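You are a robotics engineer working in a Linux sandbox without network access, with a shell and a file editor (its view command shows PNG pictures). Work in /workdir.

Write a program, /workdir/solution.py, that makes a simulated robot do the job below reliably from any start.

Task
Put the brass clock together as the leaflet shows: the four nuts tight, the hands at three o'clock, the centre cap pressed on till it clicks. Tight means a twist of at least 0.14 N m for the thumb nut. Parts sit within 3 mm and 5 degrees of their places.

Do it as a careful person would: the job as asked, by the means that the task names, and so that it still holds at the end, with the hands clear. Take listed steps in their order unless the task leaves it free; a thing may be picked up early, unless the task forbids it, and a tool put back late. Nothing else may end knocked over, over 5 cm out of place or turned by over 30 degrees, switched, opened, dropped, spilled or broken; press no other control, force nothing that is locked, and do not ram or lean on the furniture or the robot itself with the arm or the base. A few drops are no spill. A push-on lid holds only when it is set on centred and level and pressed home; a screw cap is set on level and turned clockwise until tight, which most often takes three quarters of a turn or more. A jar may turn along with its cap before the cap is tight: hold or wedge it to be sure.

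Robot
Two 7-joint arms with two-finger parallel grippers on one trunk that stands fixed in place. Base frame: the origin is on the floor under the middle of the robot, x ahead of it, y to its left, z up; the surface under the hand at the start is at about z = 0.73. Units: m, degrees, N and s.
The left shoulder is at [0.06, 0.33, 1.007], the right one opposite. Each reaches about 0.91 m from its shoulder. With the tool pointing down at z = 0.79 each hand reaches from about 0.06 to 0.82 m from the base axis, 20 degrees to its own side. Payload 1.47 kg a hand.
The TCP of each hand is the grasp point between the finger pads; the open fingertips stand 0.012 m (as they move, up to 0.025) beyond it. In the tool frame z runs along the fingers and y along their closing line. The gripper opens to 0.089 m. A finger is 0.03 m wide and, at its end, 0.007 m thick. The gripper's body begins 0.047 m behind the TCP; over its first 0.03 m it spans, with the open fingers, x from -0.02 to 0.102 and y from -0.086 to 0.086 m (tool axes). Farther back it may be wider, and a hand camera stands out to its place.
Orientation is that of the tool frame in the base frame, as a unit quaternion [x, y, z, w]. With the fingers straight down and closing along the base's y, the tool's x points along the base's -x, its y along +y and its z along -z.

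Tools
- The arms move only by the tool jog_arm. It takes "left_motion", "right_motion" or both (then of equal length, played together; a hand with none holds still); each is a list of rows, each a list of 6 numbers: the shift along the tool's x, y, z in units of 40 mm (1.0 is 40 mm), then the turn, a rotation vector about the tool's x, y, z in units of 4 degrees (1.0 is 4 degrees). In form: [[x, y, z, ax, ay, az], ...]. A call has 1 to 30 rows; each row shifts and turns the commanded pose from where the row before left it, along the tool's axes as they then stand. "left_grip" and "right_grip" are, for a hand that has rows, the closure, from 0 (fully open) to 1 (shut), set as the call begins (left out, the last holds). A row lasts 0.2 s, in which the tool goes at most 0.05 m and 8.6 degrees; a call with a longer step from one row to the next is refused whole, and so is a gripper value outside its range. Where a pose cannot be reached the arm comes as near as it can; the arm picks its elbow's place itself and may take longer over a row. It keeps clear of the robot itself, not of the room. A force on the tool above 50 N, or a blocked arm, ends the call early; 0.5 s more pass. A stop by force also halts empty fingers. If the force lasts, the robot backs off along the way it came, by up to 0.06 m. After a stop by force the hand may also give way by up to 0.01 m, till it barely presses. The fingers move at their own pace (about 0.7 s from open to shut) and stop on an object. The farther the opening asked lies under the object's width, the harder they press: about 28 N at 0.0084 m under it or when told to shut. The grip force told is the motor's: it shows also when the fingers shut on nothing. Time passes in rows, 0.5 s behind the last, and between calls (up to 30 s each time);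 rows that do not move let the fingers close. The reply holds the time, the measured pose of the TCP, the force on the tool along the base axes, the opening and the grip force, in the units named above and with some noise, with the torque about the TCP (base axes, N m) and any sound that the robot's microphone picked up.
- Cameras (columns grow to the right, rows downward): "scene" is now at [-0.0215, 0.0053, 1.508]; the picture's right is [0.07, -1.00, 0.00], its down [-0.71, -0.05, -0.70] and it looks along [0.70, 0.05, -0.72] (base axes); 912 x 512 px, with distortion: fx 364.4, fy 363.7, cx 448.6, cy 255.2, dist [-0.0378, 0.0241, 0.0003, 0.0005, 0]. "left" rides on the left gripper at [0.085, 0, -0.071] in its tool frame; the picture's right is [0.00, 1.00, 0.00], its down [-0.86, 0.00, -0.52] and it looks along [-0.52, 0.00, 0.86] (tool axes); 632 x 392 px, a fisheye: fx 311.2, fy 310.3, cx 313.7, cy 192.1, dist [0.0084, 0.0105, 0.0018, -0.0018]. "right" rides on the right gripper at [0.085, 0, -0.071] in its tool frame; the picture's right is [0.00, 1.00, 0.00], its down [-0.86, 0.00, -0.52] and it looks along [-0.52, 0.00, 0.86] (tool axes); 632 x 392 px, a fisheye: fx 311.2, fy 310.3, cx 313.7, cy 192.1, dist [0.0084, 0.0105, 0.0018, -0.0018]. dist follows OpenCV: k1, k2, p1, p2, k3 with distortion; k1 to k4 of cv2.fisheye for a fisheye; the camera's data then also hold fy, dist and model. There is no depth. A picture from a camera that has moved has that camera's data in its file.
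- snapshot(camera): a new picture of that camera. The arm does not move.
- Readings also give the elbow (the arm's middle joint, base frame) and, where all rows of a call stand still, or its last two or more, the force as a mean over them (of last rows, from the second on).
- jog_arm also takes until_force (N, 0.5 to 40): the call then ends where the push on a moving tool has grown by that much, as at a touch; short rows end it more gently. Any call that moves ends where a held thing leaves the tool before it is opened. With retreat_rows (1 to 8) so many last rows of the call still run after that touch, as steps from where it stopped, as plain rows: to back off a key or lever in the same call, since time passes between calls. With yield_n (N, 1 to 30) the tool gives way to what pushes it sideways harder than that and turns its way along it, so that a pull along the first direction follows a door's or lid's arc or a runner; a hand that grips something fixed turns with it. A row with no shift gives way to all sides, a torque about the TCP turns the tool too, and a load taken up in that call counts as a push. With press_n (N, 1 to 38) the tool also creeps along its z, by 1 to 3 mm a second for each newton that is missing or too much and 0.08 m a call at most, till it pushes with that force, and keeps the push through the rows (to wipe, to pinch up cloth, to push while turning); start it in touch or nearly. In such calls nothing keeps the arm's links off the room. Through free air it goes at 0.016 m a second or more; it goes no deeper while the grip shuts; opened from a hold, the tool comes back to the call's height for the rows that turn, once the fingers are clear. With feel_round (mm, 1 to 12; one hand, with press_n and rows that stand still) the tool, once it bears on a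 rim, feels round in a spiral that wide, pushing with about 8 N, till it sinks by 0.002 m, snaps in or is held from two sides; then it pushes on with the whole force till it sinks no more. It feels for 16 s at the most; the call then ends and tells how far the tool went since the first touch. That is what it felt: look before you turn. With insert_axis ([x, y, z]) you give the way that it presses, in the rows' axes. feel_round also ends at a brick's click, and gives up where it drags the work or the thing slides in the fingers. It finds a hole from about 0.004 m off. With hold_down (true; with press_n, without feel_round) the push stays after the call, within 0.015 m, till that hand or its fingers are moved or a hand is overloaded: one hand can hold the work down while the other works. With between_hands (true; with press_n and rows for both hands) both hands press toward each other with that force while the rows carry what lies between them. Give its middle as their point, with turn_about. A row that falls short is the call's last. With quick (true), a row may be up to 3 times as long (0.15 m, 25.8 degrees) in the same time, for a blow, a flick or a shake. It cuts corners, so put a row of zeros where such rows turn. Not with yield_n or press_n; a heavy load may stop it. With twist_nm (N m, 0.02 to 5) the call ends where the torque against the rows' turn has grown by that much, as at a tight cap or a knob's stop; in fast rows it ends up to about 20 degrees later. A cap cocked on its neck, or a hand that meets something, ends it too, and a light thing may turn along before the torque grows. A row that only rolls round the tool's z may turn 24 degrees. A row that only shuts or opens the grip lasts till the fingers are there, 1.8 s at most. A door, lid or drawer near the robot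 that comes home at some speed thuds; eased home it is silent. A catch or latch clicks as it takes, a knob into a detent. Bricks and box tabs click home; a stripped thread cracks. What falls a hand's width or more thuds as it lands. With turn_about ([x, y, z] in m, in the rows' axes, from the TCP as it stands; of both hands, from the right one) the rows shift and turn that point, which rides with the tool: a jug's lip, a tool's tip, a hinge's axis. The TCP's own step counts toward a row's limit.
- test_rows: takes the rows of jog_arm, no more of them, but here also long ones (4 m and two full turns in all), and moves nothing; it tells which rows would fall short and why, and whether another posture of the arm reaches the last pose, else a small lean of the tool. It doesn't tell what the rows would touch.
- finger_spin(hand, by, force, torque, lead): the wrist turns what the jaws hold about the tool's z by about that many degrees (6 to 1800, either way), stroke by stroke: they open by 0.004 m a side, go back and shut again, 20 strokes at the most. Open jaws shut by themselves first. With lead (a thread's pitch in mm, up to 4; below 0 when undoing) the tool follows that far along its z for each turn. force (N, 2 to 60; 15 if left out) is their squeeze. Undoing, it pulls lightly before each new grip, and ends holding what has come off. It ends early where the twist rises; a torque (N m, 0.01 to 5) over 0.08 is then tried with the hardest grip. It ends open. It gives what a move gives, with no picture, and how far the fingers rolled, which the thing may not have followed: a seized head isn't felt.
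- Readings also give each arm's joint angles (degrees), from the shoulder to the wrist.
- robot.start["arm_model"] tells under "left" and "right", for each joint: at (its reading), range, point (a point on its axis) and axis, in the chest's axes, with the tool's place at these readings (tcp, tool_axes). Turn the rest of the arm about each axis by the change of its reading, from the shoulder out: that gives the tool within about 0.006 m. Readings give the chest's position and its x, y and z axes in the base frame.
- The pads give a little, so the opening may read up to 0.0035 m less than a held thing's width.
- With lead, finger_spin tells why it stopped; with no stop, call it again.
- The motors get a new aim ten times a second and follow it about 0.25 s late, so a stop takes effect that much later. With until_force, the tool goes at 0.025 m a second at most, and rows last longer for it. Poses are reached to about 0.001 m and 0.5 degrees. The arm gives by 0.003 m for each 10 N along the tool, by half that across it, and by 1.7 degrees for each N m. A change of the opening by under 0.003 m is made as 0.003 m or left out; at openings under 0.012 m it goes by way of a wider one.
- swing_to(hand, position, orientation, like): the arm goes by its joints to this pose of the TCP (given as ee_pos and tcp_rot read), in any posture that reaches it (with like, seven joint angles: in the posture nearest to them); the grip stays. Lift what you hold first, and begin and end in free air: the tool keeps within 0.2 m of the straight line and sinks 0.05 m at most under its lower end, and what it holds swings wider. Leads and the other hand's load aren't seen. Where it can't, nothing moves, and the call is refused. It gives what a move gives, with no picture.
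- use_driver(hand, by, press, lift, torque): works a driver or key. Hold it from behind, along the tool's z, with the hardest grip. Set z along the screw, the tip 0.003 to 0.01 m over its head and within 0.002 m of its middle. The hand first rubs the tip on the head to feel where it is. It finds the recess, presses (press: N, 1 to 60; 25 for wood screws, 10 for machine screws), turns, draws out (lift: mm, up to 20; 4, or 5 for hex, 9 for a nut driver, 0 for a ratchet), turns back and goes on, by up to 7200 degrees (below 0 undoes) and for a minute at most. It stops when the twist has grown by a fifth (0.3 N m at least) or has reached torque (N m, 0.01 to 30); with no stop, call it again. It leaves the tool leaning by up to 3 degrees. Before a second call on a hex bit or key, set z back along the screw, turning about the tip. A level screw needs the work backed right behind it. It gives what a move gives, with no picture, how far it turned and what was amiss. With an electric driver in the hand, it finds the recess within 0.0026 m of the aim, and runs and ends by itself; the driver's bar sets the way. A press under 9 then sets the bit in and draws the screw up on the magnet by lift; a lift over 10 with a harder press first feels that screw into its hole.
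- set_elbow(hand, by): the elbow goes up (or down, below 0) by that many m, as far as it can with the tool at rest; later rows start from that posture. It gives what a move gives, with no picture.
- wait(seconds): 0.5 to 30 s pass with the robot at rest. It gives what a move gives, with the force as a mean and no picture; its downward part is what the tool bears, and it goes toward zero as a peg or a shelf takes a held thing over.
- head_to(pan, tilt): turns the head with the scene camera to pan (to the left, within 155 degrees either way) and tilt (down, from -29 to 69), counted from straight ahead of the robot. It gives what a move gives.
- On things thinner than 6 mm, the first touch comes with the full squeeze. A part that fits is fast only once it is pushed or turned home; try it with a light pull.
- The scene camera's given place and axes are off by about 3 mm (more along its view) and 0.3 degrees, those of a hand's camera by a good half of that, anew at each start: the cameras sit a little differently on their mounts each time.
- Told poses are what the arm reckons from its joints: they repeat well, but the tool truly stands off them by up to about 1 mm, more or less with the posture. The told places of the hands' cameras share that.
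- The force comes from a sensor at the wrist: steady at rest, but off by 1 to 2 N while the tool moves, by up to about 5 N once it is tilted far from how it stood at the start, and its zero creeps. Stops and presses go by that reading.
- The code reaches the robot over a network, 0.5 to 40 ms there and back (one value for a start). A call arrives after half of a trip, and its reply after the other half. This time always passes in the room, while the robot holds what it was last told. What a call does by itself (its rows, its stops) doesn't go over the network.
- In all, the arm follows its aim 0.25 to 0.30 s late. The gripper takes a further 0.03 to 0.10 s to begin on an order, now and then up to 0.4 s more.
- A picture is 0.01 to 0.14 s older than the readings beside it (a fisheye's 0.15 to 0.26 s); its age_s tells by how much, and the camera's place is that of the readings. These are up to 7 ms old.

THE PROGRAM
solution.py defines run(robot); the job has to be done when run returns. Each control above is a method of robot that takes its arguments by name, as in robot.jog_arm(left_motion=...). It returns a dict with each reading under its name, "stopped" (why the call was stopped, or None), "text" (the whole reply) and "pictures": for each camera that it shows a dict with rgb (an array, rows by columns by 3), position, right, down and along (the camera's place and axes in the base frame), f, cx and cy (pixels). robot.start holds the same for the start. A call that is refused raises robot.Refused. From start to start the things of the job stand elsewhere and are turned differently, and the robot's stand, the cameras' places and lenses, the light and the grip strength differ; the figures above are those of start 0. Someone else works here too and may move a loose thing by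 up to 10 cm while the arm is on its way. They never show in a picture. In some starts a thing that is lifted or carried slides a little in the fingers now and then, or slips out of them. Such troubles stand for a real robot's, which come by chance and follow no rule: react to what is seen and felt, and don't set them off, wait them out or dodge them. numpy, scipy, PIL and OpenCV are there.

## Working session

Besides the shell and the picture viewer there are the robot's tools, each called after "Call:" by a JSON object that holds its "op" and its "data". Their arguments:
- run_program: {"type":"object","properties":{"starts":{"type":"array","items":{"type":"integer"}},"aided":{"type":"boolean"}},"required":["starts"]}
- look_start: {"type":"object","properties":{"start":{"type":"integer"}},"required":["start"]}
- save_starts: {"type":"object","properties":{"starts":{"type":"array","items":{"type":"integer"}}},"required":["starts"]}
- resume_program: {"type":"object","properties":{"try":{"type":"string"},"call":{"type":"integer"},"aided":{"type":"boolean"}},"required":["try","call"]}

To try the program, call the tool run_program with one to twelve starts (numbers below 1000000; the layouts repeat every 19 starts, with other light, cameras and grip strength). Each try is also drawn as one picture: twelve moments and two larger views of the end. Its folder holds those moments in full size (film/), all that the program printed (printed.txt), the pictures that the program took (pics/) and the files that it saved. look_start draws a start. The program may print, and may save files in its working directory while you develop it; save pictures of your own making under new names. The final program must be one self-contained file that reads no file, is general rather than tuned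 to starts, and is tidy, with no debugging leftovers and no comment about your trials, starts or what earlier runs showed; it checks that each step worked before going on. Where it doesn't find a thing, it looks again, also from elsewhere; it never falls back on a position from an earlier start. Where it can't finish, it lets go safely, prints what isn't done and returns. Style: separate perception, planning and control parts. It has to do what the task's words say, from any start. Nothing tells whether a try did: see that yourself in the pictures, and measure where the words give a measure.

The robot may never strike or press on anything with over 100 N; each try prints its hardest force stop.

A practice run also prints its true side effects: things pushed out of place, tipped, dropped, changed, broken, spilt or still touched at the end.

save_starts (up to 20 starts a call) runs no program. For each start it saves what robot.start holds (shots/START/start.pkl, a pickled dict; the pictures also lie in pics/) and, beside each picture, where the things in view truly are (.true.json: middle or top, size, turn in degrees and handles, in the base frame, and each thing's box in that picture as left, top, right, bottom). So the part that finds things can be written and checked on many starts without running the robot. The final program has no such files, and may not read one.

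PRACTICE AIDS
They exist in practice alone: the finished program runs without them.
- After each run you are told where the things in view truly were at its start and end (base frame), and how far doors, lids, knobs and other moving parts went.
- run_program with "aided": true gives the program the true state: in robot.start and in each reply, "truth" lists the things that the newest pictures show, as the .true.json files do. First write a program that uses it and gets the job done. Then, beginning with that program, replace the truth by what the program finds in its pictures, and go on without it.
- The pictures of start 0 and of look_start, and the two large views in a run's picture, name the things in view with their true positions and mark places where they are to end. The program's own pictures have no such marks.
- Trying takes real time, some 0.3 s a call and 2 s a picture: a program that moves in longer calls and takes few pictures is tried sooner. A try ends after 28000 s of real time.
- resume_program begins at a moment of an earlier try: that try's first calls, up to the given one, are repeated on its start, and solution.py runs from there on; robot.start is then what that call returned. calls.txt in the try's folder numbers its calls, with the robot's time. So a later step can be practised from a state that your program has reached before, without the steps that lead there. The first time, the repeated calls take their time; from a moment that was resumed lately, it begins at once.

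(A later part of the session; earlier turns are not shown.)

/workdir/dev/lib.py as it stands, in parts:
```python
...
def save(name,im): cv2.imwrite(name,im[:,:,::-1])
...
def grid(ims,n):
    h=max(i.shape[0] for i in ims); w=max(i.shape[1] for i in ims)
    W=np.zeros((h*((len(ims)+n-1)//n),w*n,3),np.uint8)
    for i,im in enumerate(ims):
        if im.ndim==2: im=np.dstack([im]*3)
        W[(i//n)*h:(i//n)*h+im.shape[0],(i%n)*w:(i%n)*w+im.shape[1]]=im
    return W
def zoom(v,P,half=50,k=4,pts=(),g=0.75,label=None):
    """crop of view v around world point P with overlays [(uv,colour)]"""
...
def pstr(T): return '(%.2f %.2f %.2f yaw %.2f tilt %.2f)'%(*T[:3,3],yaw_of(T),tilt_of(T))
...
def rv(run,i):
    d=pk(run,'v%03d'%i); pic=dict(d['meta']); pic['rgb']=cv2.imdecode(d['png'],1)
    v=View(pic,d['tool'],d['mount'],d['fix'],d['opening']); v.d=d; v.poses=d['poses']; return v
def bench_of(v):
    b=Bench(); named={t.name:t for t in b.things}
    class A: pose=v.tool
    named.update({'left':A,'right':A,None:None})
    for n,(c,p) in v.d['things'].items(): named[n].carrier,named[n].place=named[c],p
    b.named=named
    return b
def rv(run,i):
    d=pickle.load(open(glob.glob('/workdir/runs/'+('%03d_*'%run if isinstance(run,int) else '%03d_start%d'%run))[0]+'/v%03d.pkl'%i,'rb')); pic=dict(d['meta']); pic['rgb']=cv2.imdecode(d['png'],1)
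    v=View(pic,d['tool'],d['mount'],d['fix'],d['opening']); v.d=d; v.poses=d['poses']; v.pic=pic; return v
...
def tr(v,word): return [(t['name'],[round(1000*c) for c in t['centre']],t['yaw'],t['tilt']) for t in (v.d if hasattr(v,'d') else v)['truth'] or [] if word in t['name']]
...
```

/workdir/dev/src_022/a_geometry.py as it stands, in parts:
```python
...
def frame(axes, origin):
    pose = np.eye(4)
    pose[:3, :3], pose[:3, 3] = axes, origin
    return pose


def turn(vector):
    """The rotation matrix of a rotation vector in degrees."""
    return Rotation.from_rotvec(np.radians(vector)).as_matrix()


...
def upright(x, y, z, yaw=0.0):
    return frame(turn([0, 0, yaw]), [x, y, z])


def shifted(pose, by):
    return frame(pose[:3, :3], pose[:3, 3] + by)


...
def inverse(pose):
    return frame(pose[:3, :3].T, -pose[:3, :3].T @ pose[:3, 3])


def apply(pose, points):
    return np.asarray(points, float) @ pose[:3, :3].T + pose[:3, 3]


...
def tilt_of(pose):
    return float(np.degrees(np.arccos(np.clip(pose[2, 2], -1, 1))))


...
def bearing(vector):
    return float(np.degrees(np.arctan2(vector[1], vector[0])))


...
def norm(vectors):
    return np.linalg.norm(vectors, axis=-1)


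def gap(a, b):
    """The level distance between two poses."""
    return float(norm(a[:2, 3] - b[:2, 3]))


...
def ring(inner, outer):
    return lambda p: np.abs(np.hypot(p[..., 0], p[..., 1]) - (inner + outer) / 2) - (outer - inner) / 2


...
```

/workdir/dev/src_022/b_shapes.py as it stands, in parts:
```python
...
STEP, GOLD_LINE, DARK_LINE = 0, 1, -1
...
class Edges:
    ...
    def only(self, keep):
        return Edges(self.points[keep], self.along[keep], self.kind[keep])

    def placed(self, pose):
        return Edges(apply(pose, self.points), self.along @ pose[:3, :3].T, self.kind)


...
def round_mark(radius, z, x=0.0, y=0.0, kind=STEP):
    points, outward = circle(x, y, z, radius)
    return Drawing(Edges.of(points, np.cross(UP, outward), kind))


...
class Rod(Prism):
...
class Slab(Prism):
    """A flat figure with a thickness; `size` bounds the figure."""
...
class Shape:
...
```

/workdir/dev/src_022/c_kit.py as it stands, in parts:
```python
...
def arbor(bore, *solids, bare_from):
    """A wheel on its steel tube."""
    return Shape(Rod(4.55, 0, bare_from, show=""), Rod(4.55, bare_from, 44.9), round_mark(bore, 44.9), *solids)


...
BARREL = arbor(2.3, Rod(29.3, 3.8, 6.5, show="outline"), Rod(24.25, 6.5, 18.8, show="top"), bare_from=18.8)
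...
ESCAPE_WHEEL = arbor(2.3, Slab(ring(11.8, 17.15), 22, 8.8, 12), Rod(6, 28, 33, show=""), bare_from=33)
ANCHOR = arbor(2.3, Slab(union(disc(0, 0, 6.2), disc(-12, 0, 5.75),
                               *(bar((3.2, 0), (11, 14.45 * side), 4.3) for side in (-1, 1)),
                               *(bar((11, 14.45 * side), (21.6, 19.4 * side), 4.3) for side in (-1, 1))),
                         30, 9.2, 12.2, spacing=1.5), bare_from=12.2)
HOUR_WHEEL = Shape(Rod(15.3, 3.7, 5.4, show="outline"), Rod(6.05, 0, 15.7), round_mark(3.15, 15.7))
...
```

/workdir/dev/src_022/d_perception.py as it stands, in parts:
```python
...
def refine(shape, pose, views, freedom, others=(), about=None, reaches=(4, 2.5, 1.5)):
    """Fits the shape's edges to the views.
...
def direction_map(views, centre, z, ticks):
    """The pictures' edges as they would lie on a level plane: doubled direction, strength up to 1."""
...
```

```bash
cd /workdir; cp -r dev/src dev/src_023; python - <<'E'
exec(open('/workdir/dev/lib.py').read())
D=pickle.load(open('dev/drops.pkl','rb'))
for d in D: print(d)
for run,a,b in (((22,15),38,46),((22,16),33,41)):
    for i in range(a,b):
        v=rv(run,i); print(run,i,v.d['side'],pstr(v.tool),tr(v,'large' if run[1]==15 else 'medium'))
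E
```

```text
((23, 15), 'escape wheel', 18, {'name': 'escape wheel', 'centre': [0.633, 0.333, 0.767], 'size': [0.034, 0.034, 0.045], 'yaw': -78.0, 'tilt': 0, 'foot_top_z': [0.744, 0.789]})
((23, 15), 'barrel', 23, {'name': 'spring barrel', 'centre': [0.759, 0.448, 0.747], 'size': [0.059, 0.059, 0.045], 'yaw': 118.0, 'tilt': 126, 'foot_top_z': [0.705, 0.79]})
((23, 15), 'large wheel', 28, {'name': 'large clock wheel', 'centre': [0.647, 0.23, 0.764], 'size': [0.053, 0.053, 0.045], 'yaw': 20.0, 'tilt': 135, 'foot_top_z': [0.725, 0.802]})
((23, 15), 'medium wheel', 33, {'name': 'medium clock wheel', 'centre': [0.664, 0.14, 0.751], 'size': [0.047, 0.047, 0.045], 'yaw': -126.0, 'tilt': 142, 'foot_top_z': [0.715, 0.786]})
((23, 15), 'hour wheel', 38, {'name': 'hour wheel', 'centre': [0.266, 0.895, 0.01], 'size': [0.031, 0.031, 0.016], 'yaw': 147.0, 'tilt': 126, 'foot_top_z': [-0.012, 0.032]})
((23, 15), 'hour hand', 43, {'name': 'hour hand', 'centre': [0.555, -0.236, 0.748], 'size': [0.014, 0.044, 0.008], 'yaw': -118.0, 'tilt': 180, 'foot_top_z': [0.744, 0.752]})
((23, 15), 'minute hand', 48, {'name': 'minute hand', 'centre': [0.636, -0.337, 0.734], 'size': [0.014, 0.057, 0.008], 'yaw': -86.0, 'tilt': 0, 'foot_top_z': [0.73, 0.738]})
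((23, 15), 'nut 2', 54, None)
((23, 15), 'pillar 4', 59, {'name': 'clock pillar', 'centre': [0.632, -0.249, 0.751], 'size': [0.016, 0.016, 0.046], 'yaw': 178.0, 'tilt': 90, 'foot_top_z': [0.741, 0.762]})
((23, 15), 'pillar 1', 64, {'name': 'clock pillar', 'centre': [0.628, -0.057, 0.752], 'size': [0.016, 0.016, 0.046], 'yaw': 14.0, 'tilt': 88, 'foot_top_z': [0.741, 0.764]})
((23, 15), 'pillar 3', 69, {'name': 'clock pillar', 'centre': [0.597, -0.162, 0.751], 'size': [0.016, 0.016, 0.046], 'yaw': -113.0, 'tilt': 90, 'foot_top_z': [0.741, 0.762]})
((23, 15), 'cap', 74, None)
((23, 15), 'dial', 79, {'name': 'clock dial', 'centre': [0.9, -0.429, 0.739], 'size': [0.108, 0.108, 0.018], 'yaw': 120.0, 'tilt': 180, 'foot_top_z': [0.73, 0.748]})
((23, 15), 'front plate', 84, {'name': 'clock front plate', 'centre': [0.827, -0.14, 0.752], 'size': [0.138, 0.161, 0.008], 'yaw': -90.0, 'tilt': 0, 'foot_top_z': [0.748, 0.756]})
((23, 20), 'anchor', 15, {'name': 'clock anchor', 'centre': [0.611, 0.491, 0.74], 'size': [0.042, 0.043, 0.045], 'yaw': 72.0, 'tilt': 101, 'foot_top_z': [0.708, 0.772]})
((23, 20), 'escape wheel', 20, {'name': 'escape wheel', 'centre': [0.61, 0.357, 0.764], 'size': [0.034, 0.034, 0.045], 'yaw': -134.0, 'tilt': 42, 'foot_top_z': [0.732, 0.797]})
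((23, 20), 'barrel', 25, {'name': 'spring barrel', 'centre': [0.698, 0.414, 0.767], 'size': [0.059, 0.059, 0.045], 'yaw': -89.0, 'tilt': 0, 'foot_top_z': [0.744, 0.789]})
((23, 20), 'large wheel', 30, {'name': 'large clock wheel', 'centre': [0.711, 0.32, 0.767], 'size': [0.053, 0.053, 0.045], 'yaw': -65.0, 'tilt': 0, 'foot_top_z': [0.744, 0.789]})
((23, 20), 'medium wheel', 35, {'name': 'medium clock wheel', 'centre': [0.719, 0.246, 0.76], 'size': [0.047, 0.047, 0.045], 'yaw': -80.0, 'tilt': 59, 'foot_top_z': [0.724, 0.796]})
((23, 20), 'hour wheel', 40, {'name': 'hour wheel', 'centre': [0.565, 0.101, 0.738], 'size': [0.031, 0.031, 0.016], 'yaw': -60.0, 'tilt': 180, 'foot_top_z': [0.73, 0.746]})
((23, 20), 'hour hand', 45, {'name': 'hour hand', 'centre': [0.618, -0.302, 0.748], 'size': [0.014, 0.044, 0.008], 'yaw': 51.0, 'tilt': 180, 'foot_top_z': [0.744, 0.752]})
((23, 20), 'minute hand', 50, {'name': 'minute hand', 'centre': [0.615, -0.363, 0.748], 'size': [0.014, 0.057, 0.008], 'yaw': -99.0, 'tilt': 0, 'foot_top_z': [0.744, 0.752]})
((23, 20), 'nut 4', 55, None)
((23, 20), 'nut 2', 60, None)
((23, 20), 'pillar 4', 65, {'name': 'clock pillar', 'centre': [0.642, -0.276, 0.767], 'size': [0.016, 0.016, 0.046], 'yaw': -79.0, 'tilt': 0, 'foot_top_z': [0.744, 0.79]})
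((23, 20), 'pillar 1', 70, {'name': 'clock pillar', 'centre': [0.646, -0.166, 0.751], 'size': [0.016, 0.016, 0.046], 'yaw': -36.0, 'tilt': 90, 'foot_top_z': [0.741, 0.762]})
((23, 20), 'pillar 3', 75, {'name': 'clock pillar', 'centre': [0.649, -0.232, 0.767], 'size': [0.016, 0.016, 0.046], 'yaw': -107.0, 'tilt': 0, 'foot_top_z': [0.744, 0.79]})
((23, 20), 'cap', 80, None)
((23, 20), 'dial', 85, {'name': 'clock dial', 'centre': [0.727, -0.394, 0.739], 'size': [0.108, 0.108, 0.018], 'yaw': -4.0, 'tilt': 180, 'foot_top_z': [0.73, 0.748]})
((23, 20), 'front plate', 90, {'name': 'clock front plate', 'centre': [0.827, -0.127, 0.752], 'size': [0.138, 0.161, 0.008], 'yaw': -88.0, 'tilt': 0, 'foot_top_z': [0.748, 0.756]})
((23, 27), 'anchor', 15, {'name': 'clock anchor', 'centre': [0.641, 0.37, 0.757], 'size': [0.042, 0.043, 0.045], 'yaw': 149.0, 'tilt': 120, 'foot_top_z': [0.727, 0.787]})
((23, 27), 'escape wheel', 20, {'name': 'escape wheel', 'centre': [0.505, 0.281, 0.012], 'size': [0.034, 0.034, 0.045], 'yaw': -116.0, 'tilt': 109, 'foot_top_z': [-0.015, 0.039]})
((23, 27), 'barrel', 25, {'name': 'spring barrel', 'centre': [0.716, 0.461, 0.766], 'size': [0.059, 0.059, 0.045], 'yaw': -66.0, 'tilt': 26, 'foot_top_z': [0.73, 0.803]})
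((23, 27), 'large wheel', 30, {'name': 'large clock wheel', 'centre': [0.735, 0.343, 0.765], 'size': [0.053, 0.053, 0.045], 'yaw': -77.0, 'tilt': 56, 'foot_top_z': [0.722, 0.809]})
((23, 27), 'medium wheel', 35, {'name': 'medium clock wheel', 'centre': [0.656, 0.164, 0.746], 'size': [0.047, 0.047, 0.045], 'yaw': -79.0, 'tilt': 59, 'foot_top_z': [0.71, 0.782]})
((23, 27), 'hour wheel', 40, {'name': 'hour wheel', 'centre': [0.776, 0.285, 0.74], 'size': [0.031, 0.031, 0.016], 'yaw': -84.0, 'tilt': 127, 'foot_top_z': [0.72, 0.76]})
((23, 27), 'hour hand', 45, {'name': 'hour hand', 'centre': [0.638, -0.273, 0.748], 'size': [0.014, 0.044, 0.008], 'yaw': -88.0, 'tilt': 0, 'foot_top_z': [0.744, 0.752]})
((23, 27), 'minute hand', 50, {'name': 'minute hand', 'centre': [0.604, -0.37, 0.734], 'size': [0.014, 0.057, 0.008], 'yaw': -16.0, 'tilt': 180, 'foot_top_z': [0.73, 0.738]})
((23, 27), 'nut 4', 55, None)
((23, 27), 'nut 2', 60, {'name': 'thumb nut', 'centre': [0.598, -0.133, 0.75], 'size': [0.022, 0.022, 0.013], 'yaw': -90.0, 'tilt': 0, 'foot_top_z': [0.744, 0.757]})
((23, 27), 'pillar 4', 65, {'name': 'clock pillar', 'centre': [0.726, -0.213, 0.737], 'size': [0.016, 0.016, 0.046], 'yaw': -11.0, 'tilt': 90, 'foot_top_z': [0.727, 0.748]})
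((23, 27), 'pillar 1', 70, {'name': 'clock pillar', 'centre': [0.634, -0.107, 0.751], 'size': [0.016, 0.016, 0.046], 'yaw': -47.0, 'tilt': 90, 'foot_top_z': [0.741, 0.762]})
((23, 27), 'pillar 3', 75, {'name': 'clock pillar', 'centre': [0.697, -0.186, 0.745], 'size': [0.016, 0.016, 0.046], 'yaw': 133.0, 'tilt': 110, 'foot_top_z': [0.728, 0.762]})
((23, 27), 'cap', 80, None)
((23, 27), 'dial', 85, {'name': 'clock dial', 'centre': [0.683, -0.24, 0.762], 'size': [0.108, 0.108, 0.018], 'yaw': -154.0, 'tilt': 170, 'foot_top_z': [0.742, 0.783]})
((23, 27), 'front plate', 90, {'name': 'clock front plate', 'centre': [0.806, -0.141, 0.752], 'size': [0.138, 0.161, 0.008], 'yaw': -87.0, 'tilt': 0, 'foot_top_z': [0.748, 0.756]})
((23, 28), 'anchor', 15, {'name': 'clock anchor', 'centre': [0.611, 0.528, 0.743], 'size': [0.042, 0.043, 0.045], 'yaw': -5.0, 'tilt': 120, 'foot_top_z': [0.713, 0.773]})
((23, 28), 'escape wheel', 20, {'name': 'escape wheel', 'centre': [0.604, 0.302, 0.764], 'size': [0.034, 0.034, 0.045], 'yaw': -123.0, 'tilt': 41, 'foot_top_z': [0.734, 0.795]})
((23, 28), 'barrel', 25, {'name': 'spring barrel', 'centre': [0.667, 0.406, 0.767], 'size': [0.059, 0.059, 0.045], 'yaw': -84.0, 'tilt': 0, 'foot_top_z': [0.744, 0.789]})
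((23, 28), 'large wheel', 30, {'name': 'large clock wheel', 'centre': [0.621, 0.288, 0.763], 'size': [0.053, 0.053, 0.045], 'yaw': -93.0, 'tilt': 48, 'foot_top_z': [0.724, 0.802]})
((23, 28), 'medium wheel', 35, {'name': 'medium clock wheel', 'centre': [0.797, 0.267, 0.751], 'size': [0.047, 0.047, 0.045], 'yaw': 57.0, 'tilt': 142, 'foot_top_z': [0.715, 0.786]})
((23, 28), 'hour wheel', 40, {'name': 'hour wheel', 'centre': [0.601, 0.131, 0.74], 'size': [0.031, 0.031, 0.016], 'yaw': 59.0, 'tilt': 127, 'foot_top_z': [0.72, 0.76]})
((23, 28), 'hour hand', 45, {'name': 'hour hand', 'centre': [0.636, -0.241, 0.748], 'size': [0.014, 0.044, 0.008], 'yaw': 136.0, 'tilt': 180, 'foot_top_z': [0.744, 0.752]})
((23, 28), 'minute hand', 50, {'name': 'minute hand', 'centre': [0.66, -0.301, 0.748], 'size': [0.014, 0.057, 0.008], 'yaw': 75.0, 'tilt': 180, 'foot_top_z': [0.744, 0.752]})
((23, 28), 'nut 2', 56, None)
((23, 28), 'pillar 4', 61, {'name': 'clock pillar', 'centre': [0.652, -0.26, 0.751], 'size': [0.016, 0.016, 0.046], 'yaw': -21.0, 'tilt': 90, 'foot_top_z': [0.741, 0.762]})
((23, 28), 'pillar 1', 66, {'name': 'clock pillar', 'centre': [0.731, -0.138, 0.737], 'size': [0.016, 0.016, 0.046], 'yaw': -113.0, 'tilt': 90, 'foot_top_z': [0.727, 0.748]})
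((23, 28), 'pillar 3', 71, {'name': 'clock pillar', 'centre': [0.639, -0.209, 0.751], 'size': [0.016, 0.016, 0.046], 'yaw': -32.0, 'tilt': 90, 'foot_top_z': [0.741, 0.762]})
((23, 28), 'cap', 76, None)
((23, 28), 'dial', 81, {'name': 'clock dial', 'centre': [0.684, -0.381, 0.748], 'size': [0.108, 0.108, 0.018], 'yaw': -21.0, 'tilt': 171, 'foot_top_z': [0.727, 0.768]})
((23, 28), 'front plate', 86, {'name': 'clock front plate', 'centre': [0.822, -0.133, 0.752], 'size': [0.138, 0.161, 0.008], 'yaw': -87.0, 'tilt': 0, 'foot_top_z': [0.748, 0.756]})
(22, 15) 38 left (701.86 298.48 877.57 yaw -86.27 tilt 179.83) [('large clock wheel', [717, 294, 767], -112.0, 0)]
(22, 15) 39 left (718.13 293.65 797.10 yaw -76.14 tilt 179.86) [('large clock wheel', [717, 294, 767], -113.0, 0)]
(22, 15) 40 left (717.80 293.79 903.72 yaw -46.34 tilt 179.85) [('large clock wheel', [708, 294, 769], -130.0, 26)]
(22, 15) 41 left (699.19 296.19 877.69 yaw -64.08 tilt 179.85) [('large clock wheel', [708, 294, 769], -130.0, 26)]
(22, 15) 42 left (510.80 39.56 969.78 yaw -178.91 tilt 137.81) [('large clock wheel', [708, 294, 769], -130.0, 26)]
(22, 15) 43 left (501.07 259.62 969.75 yaw 179.81 tilt 138.21) [('large clock wheel', [708, 294, 769], -130.0, 26)]
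(22, 15) 44 right (509.63 -289.96 970.61 yaw -179.97 tilt 137.96) [('large clock wheel', [708, 294, 769], -130.0, 26)]
(22, 15) 45 left (587.32 294.09 909.93 yaw -179.50 tilt 138.10) [('large clock wheel', [708, 294, 769], -130.0, 26)]
(22, 16) 33 left (779.93 290.14 881.01 yaw -177.97 tilt 155.82) [('medium clock wheel', [843, 292, 767], -58.0, 0)]
(22, 16) 34 left (840.53 291.66 806.92 yaw -177.39 tilt 155.95) [('medium clock wheel', [844, 292, 767], -58.0, 1)]
(22, 16) 35 left (840.75 291.60 896.96 yaw -177.44 tilt 155.93) [('medium clock wheel', [845, 306, 760], -59.0, 59)]
(22, 16) 36 left (778.50 290.19 880.96 yaw -177.46 tilt 155.93) [('medium clock wheel', [845, 306, 760], -59.0, 59)]
(22, 16) 37 left (510.29 40.14 970.53 yaw 179.29 tilt 138.11) [('medium clock wheel', [845, 306, 760], -59.0, 59)]
(22, 16) 38 left (499.32 259.58 970.16 yaw -179.31 tilt 138.03) [('medium clock wheel', [845, 306, 760], -59.0, 59)]
(22, 16) 39 right (509.96 -290.53 970.33 yaw -179.33 tilt 138.41) [('medium clock wheel', [845, 306, 760], -59.0, 59)]
(22, 16) 40 left (639.28 293.00 909.77 yaw -179.80 tilt 138.07) [('medium clock wheel', [845, 306, 760], -59.0, 59)]
```

```bash
cd /workdir; cat > /tmp/f1.py <<'E'
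exec(open('/workdir/dev/lib.py').read())
import copy,time
def all_round(shape):
    solids=[copy.copy(s) for s in shape.solids]
    for s in solids: s.show=getattr(s,'show','')+' outline sides'
    return Shape(*solids)
LARGE2 = arbor(3.1, Slab(ring(21.5, 26.4), 30, 23, 24.8), Rod(7, 22, 25, show=""), Rod(5.8,3,8,show=""), bare_from=25)
MEDIUM2 = arbor(2.3, Slab(ring(18.55, 23.4), 30, 28.8, 31), Rod(7, 28.5, 31.4, show=""), Rod(6.3,21.5,27,show=""), bare_from=31.4)
PILLAR2 = Shape(Rod(7.85, 0, 3.5, show="outline"), Rod(5.3, 3.5, 42.5, show=""), Rod(7.1, 18, 28, show="sides"), Rod(8, 42.5, 45.9, show="top"), round_mark(3.1, 45.9))
SH={'anchor':ANCHOR,'escape wheel':ESCAPE_WHEEL,'barrel':BARREL,'large wheel':LARGE2,'medium wheel':MEDIUM2,'hour wheel':HOUR_WHEEL}
for i in range(1,5): SH['pillar %d'%i]=PILLAR2
SH={k:all_round(v) for k,v in SH.items()}
def search2(shape, stances, views, centre, span, cell=1.0, allowed=None, layer=1.0):
    eye = min((view.eye for view in views), key=lambda eye: norm(eye - centre))
    radius = int(max(norm(apply(stance, shape.cloud)[:, :2]).max() for stance in stances) / cell) + 3
    half = int(span / cell) + 1
    size = cv2.getOptimalDFTSize(2 * (radius + half) + 1)
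    ticks = (np.arange(size) - radius - half) * cell
    shifts = np.stack(np.meshgrid(*[ticks[radius:radius + 2 * half + 1]] * 2, [0.0], indexing="ij"), -1)[:, :, 0]
    barred = norm(shifts) > span + cell
    if allowed is not None:
        barred |= ~allowed(centre + shifts)
    spectra, found = {}, []
    for stance in stances:
        pose = shifted(stance, centre)
        edges = shape.edges(apply(inverse(pose), eye)).placed(pose)
        edges = edges.only((np.abs(edges.along[:, 2]) < 0.97) & (edges.kind == STEP))
        cells = np.round((edges.points[:, :2] - centre[:2]) / cell).astype(int) + radius
        normal = np.cross(edges.along, eye - edges.points) @ [1, 1j, 0]
        wanted = (normal / np.abs(normal)) ** 2
        levels, product = np.round(edges.points[:, 2] / layer) * layer, 0
        for level in np.unique(levels):
            if level not in spectra:
                spectra[level] = fft.fft2(direction_map(views, centre, level, ticks))
            stencil = np.zeros((size, size), np.complex64)
            np.add.at(stencil, tuple(cells[levels == level].T), wanted[levels == level])
            product = product + spectra[level] * np.conj(fft.fft2(stencil))
        scores = np.where(barred, -1, fft.ifft2(product).real[:2 * half + 1, :2 * half + 1] / len(levels))
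        peak = np.unravel_index(scores.argmax(), scores.shape)
        found.append((shifted(pose, shifts[peak]), float(scores[peak])))
    return sorted(found, key=lambda entry: -entry[1])
def resting(shape, axes):
    cloud = shape.cloud @ axes.T
    return frame(axes, -np.r_[axes[:2, 2] * shape.top / 2, cloud[:, 2].min()])
D=[d for d in pickle.load(open('dev/drops.pkl','rb')) if d[1] in SH and d[3] and d[3]['centre'][2]>0.7]
def mid(shape,T): return apply(T,[0,0,shape.top/2])
E
cat > /tmp/f2.py <<'E'
exec(open('/tmp/f1.py').read())
ims=[]
mode=sys.argv[1]
for run,name,first,t in D[int(sys.argv[2])::2]:
    if t['tilt']<5: continue
    views=[rv(run,first+i) for i in range(3)]; b=bench_of(views[0]); part=b.named[name]; sh=SH[name]; c=part.pose[:3,3]; T0=1000*np.array(t['centre'])
    t0=time.time()
    st=[resting(sh,turn([0,0,yaw])@turn([0,tilt,0])@turn([0,0,tw])) for tilt in ((90,) if 'pillar' in name else range(30,181,15)) for yaw in range(0,360,12) for tw in ((0,90,180,270) if name=='anchor' else (0,))]
    others=[(o.shape,o.pose) for o in b.things if o is not part and gap(o.pose,part.pose)<200 and o not in b.trays]
    C=[]
    for tray,level in ((None,730),(part.carrier,744)):
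        fig=part.carrier
        def allowed(p): 
            d=fig.shape.solids[0].figure(apply(inverse(fig.pose),p))
            return d<10 if tray else d>-10
        C+=search2(sh,st,views if mode=='all' else views[:1],np.r_[c[:2],level],150,1.5,allowed,3.0)[:10]
    t1=time.time()
    F=[]
    for T,s in C:
        f=refine(sh,T,views,[3,3,3,8,8,25*(name=='anchor')],about=T@upright(0,0,sh.top/2),reaches=(6,4,2.5,1.5)); F.append((f,s))
    F.sort(key=lambda e:-e[0].support); f,s=F[0]
    near=[i for i,(g,_) in enumerate(F) if norm(mid(sh,g.pose)-T0)<12]
    print(run,name,'true tilt',t['tilt'],'| best s%.2f sc%.2f n%d tilt %.0f err'%(f.support,s,f.count,tilt_of(f.pose)),mid(sh,f.pose)-T0,'near',len(near),near[:1],'best far %.2f'%max([g.support for i,(g,_) in enumerate(F) if i not in near]+[0]),'t %.1f %.1f'%(t1-t0,time.time()-t1),flush=True)
E
export OMP_NUM_THREADS=1 OPENBLAS_NUM_THREADS=1; (python /tmp/f2.py all 0 > /tmp/o0.txt 2>&1 & python /tmp/f2.py all 1 > /tmp/o1.txt 2>&1; wait); cat /tmp/o0.txt /tmp/o1.txt
```

```text
(23, 15) large wheel true tilt 135 | best s0.45 sc0.62 n559 tilt 173 err [ 36.59 -18.02   1.47] near 0 [] best far 0.45 t 8.2 2.3
(23, 15) pillar 4 true tilt 90 | best s0.55 sc0.31 n134 tilt 104 err [  4.09 176.69   0.07] near 0 [] best far 0.55 t 1.1 1.8
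(23, 15) pillar 3 true tilt 90 | best s0.71 sc0.34 n465 tilt 92 err [-0.63  0.02 -0.72] near 1 [0] best far 0.47 t 1.0 1.9
(23, 20) escape wheel true tilt 42 | best s0.67 sc0.51 n470 tilt 40 err [0.14 0.16 0.56] near 1 [0] best far 0.54 t 6.1 1.3
(23, 20) hour wheel true tilt 180 | best s0.93 sc0.87 n233 tilt 180 err [1.65 0.27 4.65] near 10 [0] best far 0.51 t 4.3 1.2
(23, 20) pillar 1 true tilt 90 | best s0.37 sc0.36 n124 tilt 87 err [166.07   7.72 -14.99] near 0 [] best far 0.37 t 1.2 2.0
(23, 27) anchor true tilt 120 | best s0.88 sc0.55 n465 tilt 120 err [ 1.28 -0.63  1.47] near 2 [0] best far 0.41 t 22.8 2.4
(23, 27) large wheel true tilt 56 | best s0.44 sc0.63 n562 tilt 172 err [ -12.38 -103.19    2.57] near 0 [] best far 0.44 t 8.0 2.3
(23, 27) hour wheel true tilt 127 | best s0.61 sc0.51 n157 tilt 85 err [-36.33  73.97  19.98] near 0 [] best far 0.61 t 3.7 1.2
(23, 27) pillar 1 true tilt 90 | best s0.53 sc0.28 n418 tilt 102 err [-1.68 -1.8  -4.26] near 2 [0] best far 0.41 t 1.0 1.9
(23, 28) anchor true tilt 120 | best s0.43 sc0.53 n524 tilt 73 err [ -63.4  -280.2     5.46] near 0 [] best far 0.43 t 21.2 2.2
(23, 28) medium wheel true tilt 142 | best s0.54 sc0.43 n282 tilt 89 err [-77.48 106.78  15.25] near 10 [2] best far 0.54 t 7.5 1.9
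(23, 28) pillar 4 true tilt 90 | best s0.54 sc0.37 n153 tilt 102 err [ -0.89 175.35  -1.14] near 1 [2] best far 0.54 t 1.0 1.8
(23, 28) pillar 3 true tilt 90 | best s0.44 sc0.32 n350 tilt 95 err [104.04  93.69 -14.89] near 0 [] best far 0.44 t 0.9 1.8
(23, 15) barrel true tilt 126 | best s0.58 sc0.43 n438 tilt 129 err [0.31 0.84 0.66] near 9 [0] best far 0.57 t 8.2 2.0
(23, 15) medium wheel true tilt 142 | best s0.49 sc0.45 n486 tilt 177 err [-27.18 188.78  11.29] near 10 [10] best far 0.49 t 7.7 2.6
(23, 15) pillar 1 true tilt 88 | best s0.49 sc0.30 n422 tilt 103 err [-34.9  -99.75  -3.11] near 0 [] best far 0.49 t 1.0 2.0
(23, 20) anchor true tilt 101 | best s0.43 sc0.52 n189 tilt 107 err [ 113.74 -154.43   21.97] near 0 [] best far 0.43 t 23.0 2.3
(23, 20) medium wheel true tilt 59 | best s0.68 sc0.50 n609 tilt 59 err [ 0.82 -0.33  0.96] near 6 [0] best far 0.56 t 7.5 2.4
(23, 27) barrel true tilt 26 | best s0.72 sc0.72 n681 tilt 25 err [0.21 0.36 0.44] near 4 [0] best far 0.62 t 8.2 2.0
(23, 27) medium wheel true tilt 59 | best s0.44 sc0.55 n524 tilt 151 err [4.94 2.2  4.63] near 8 [0] best far 0.43 t 7.8 2.4
(23, 27) pillar 4 true tilt 90 | best s0.54 sc0.31 n131 tilt 104 err [-75.72 136.29  14.28] near 0 [] best far 0.54 t 1.1 1.8
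(23, 27) pillar 3 true tilt 110 | best s0.37 sc0.37 n214 tilt 86 err [94.89 14.51 -4.2 ] near 0 [] best far 0.37 t 1.1 1.9
(23, 28) escape wheel true tilt 41 | best s0.60 sc0.47 n470 tilt 40 err [-0.32  0.46  0.79] near 2 [0] best far 0.47 t 6.7 1.5
(23, 28) large wheel true tilt 48 | best s0.43 sc0.61 n545 tilt 173 err [ 68.01 -66.52   1.91] near 0 [] best far 0.43 t 8.1 2.5
(23, 28) hour wheel true tilt 127 | best s0.75 sc0.77 n232 tilt 131 err [-0.62  1.84  1.04] near 10 [0] best far 0.60 t 4.0 1.4
(23, 28) pillar 1 true tilt 90 | best s0.48 sc0.30 n115 tilt 107 err [75.85 25.69  0.62] near 4 [5] best far 0.48 t 0.9 1.8
```

```bash
cd /workdir; cat > /tmp/f3.py <<'E'
exec(open('/tmp/f1.py').read())
ims=[]
for run,name,first,t in D:
    if t['tilt']<5: continue
    v=rv(run,first); ims.append(zoom(v,1000*np.array(t['centre']),55,2,label='%d %s %d'%(run[1],name,t['tilt'])))
save('pics/a.png',grid(ims,7))
E
python /tmp/f3.py
```

```text
(no output)
```

View /workdir/pics/a.png

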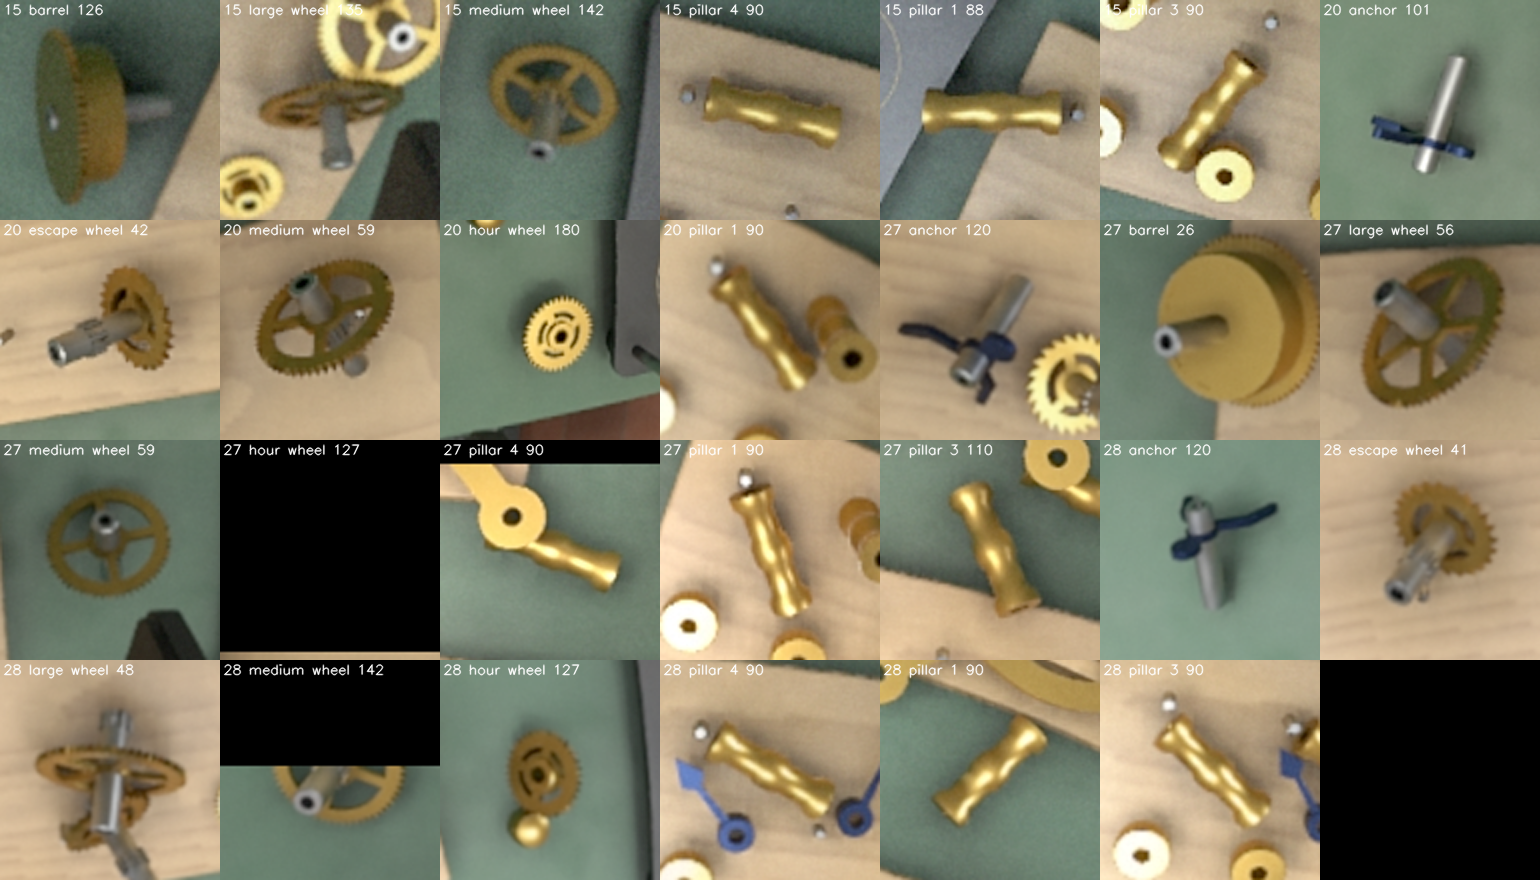

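```bash
cd /workdir; cat > /tmp/f4.py <<'E'
exec(open('/tmp/f1.py').read())
ims=[]
for run,name,first,t in D:
    if 'pillar' not in name or t['tilt']!=90: continue
    c=1000*np.array(t['centre']); best=None
    for i in range(3):
        v=rv(run,first+i)
        if best is None or norm((v.eye-c)[:2])<norm((best.eye-c)[:2]): best=v
    # heading from the yellow blob
    T=upright(*c,0); im=top(best,T,0,26,0.25).astype(float)
    y=(im[...,0]+im[...,1]-2*im[...,2])/(im.sum(2)+30)
    m=(y>0.33).astype(np.uint8); n,l=cv2.connectedComponents(m); k=np.bincount(l[90:118,90:118][m[90:118,90:118]>0]).argmax()
    p=np.argwhere(l==k); w,V=np.linalg.eigh(np.cov(p.T)); yaw=bearing(V[:,1])
    im=top(best,upright(*c,yaw),0,28,0.1)[:,160:400].copy()
    for z in range(-25,26,5): cv2.line(im,(0,280-10*z),(12,280-10*z),(255,255,255),1)
    for r in (-8,-6,6,8): cv2.line(im,(120+10*r,0),(120+10*r,30),(255,255,255),1)
    ims.append(im); print(run,name,norm((best.eye-c)[:2]))
save('pics/a.png',grid(ims[:8],8)[:, :])
E
python /tmp/f4.py
```

```text
(23, 15) pillar 4 33.03380022099008
(23, 15) pillar 3 61.023113298460785
(23, 20) pillar 1 54.811068172134235
(23, 27) pillar 4 24.973843395272276
(23, 27) pillar 1 60.7736029016963
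(23, 28) pillar 4 44.9118034647897
(23, 28) pillar 1 38.48910488920405
(23, 28) pillar 3 57.388639664683005
```

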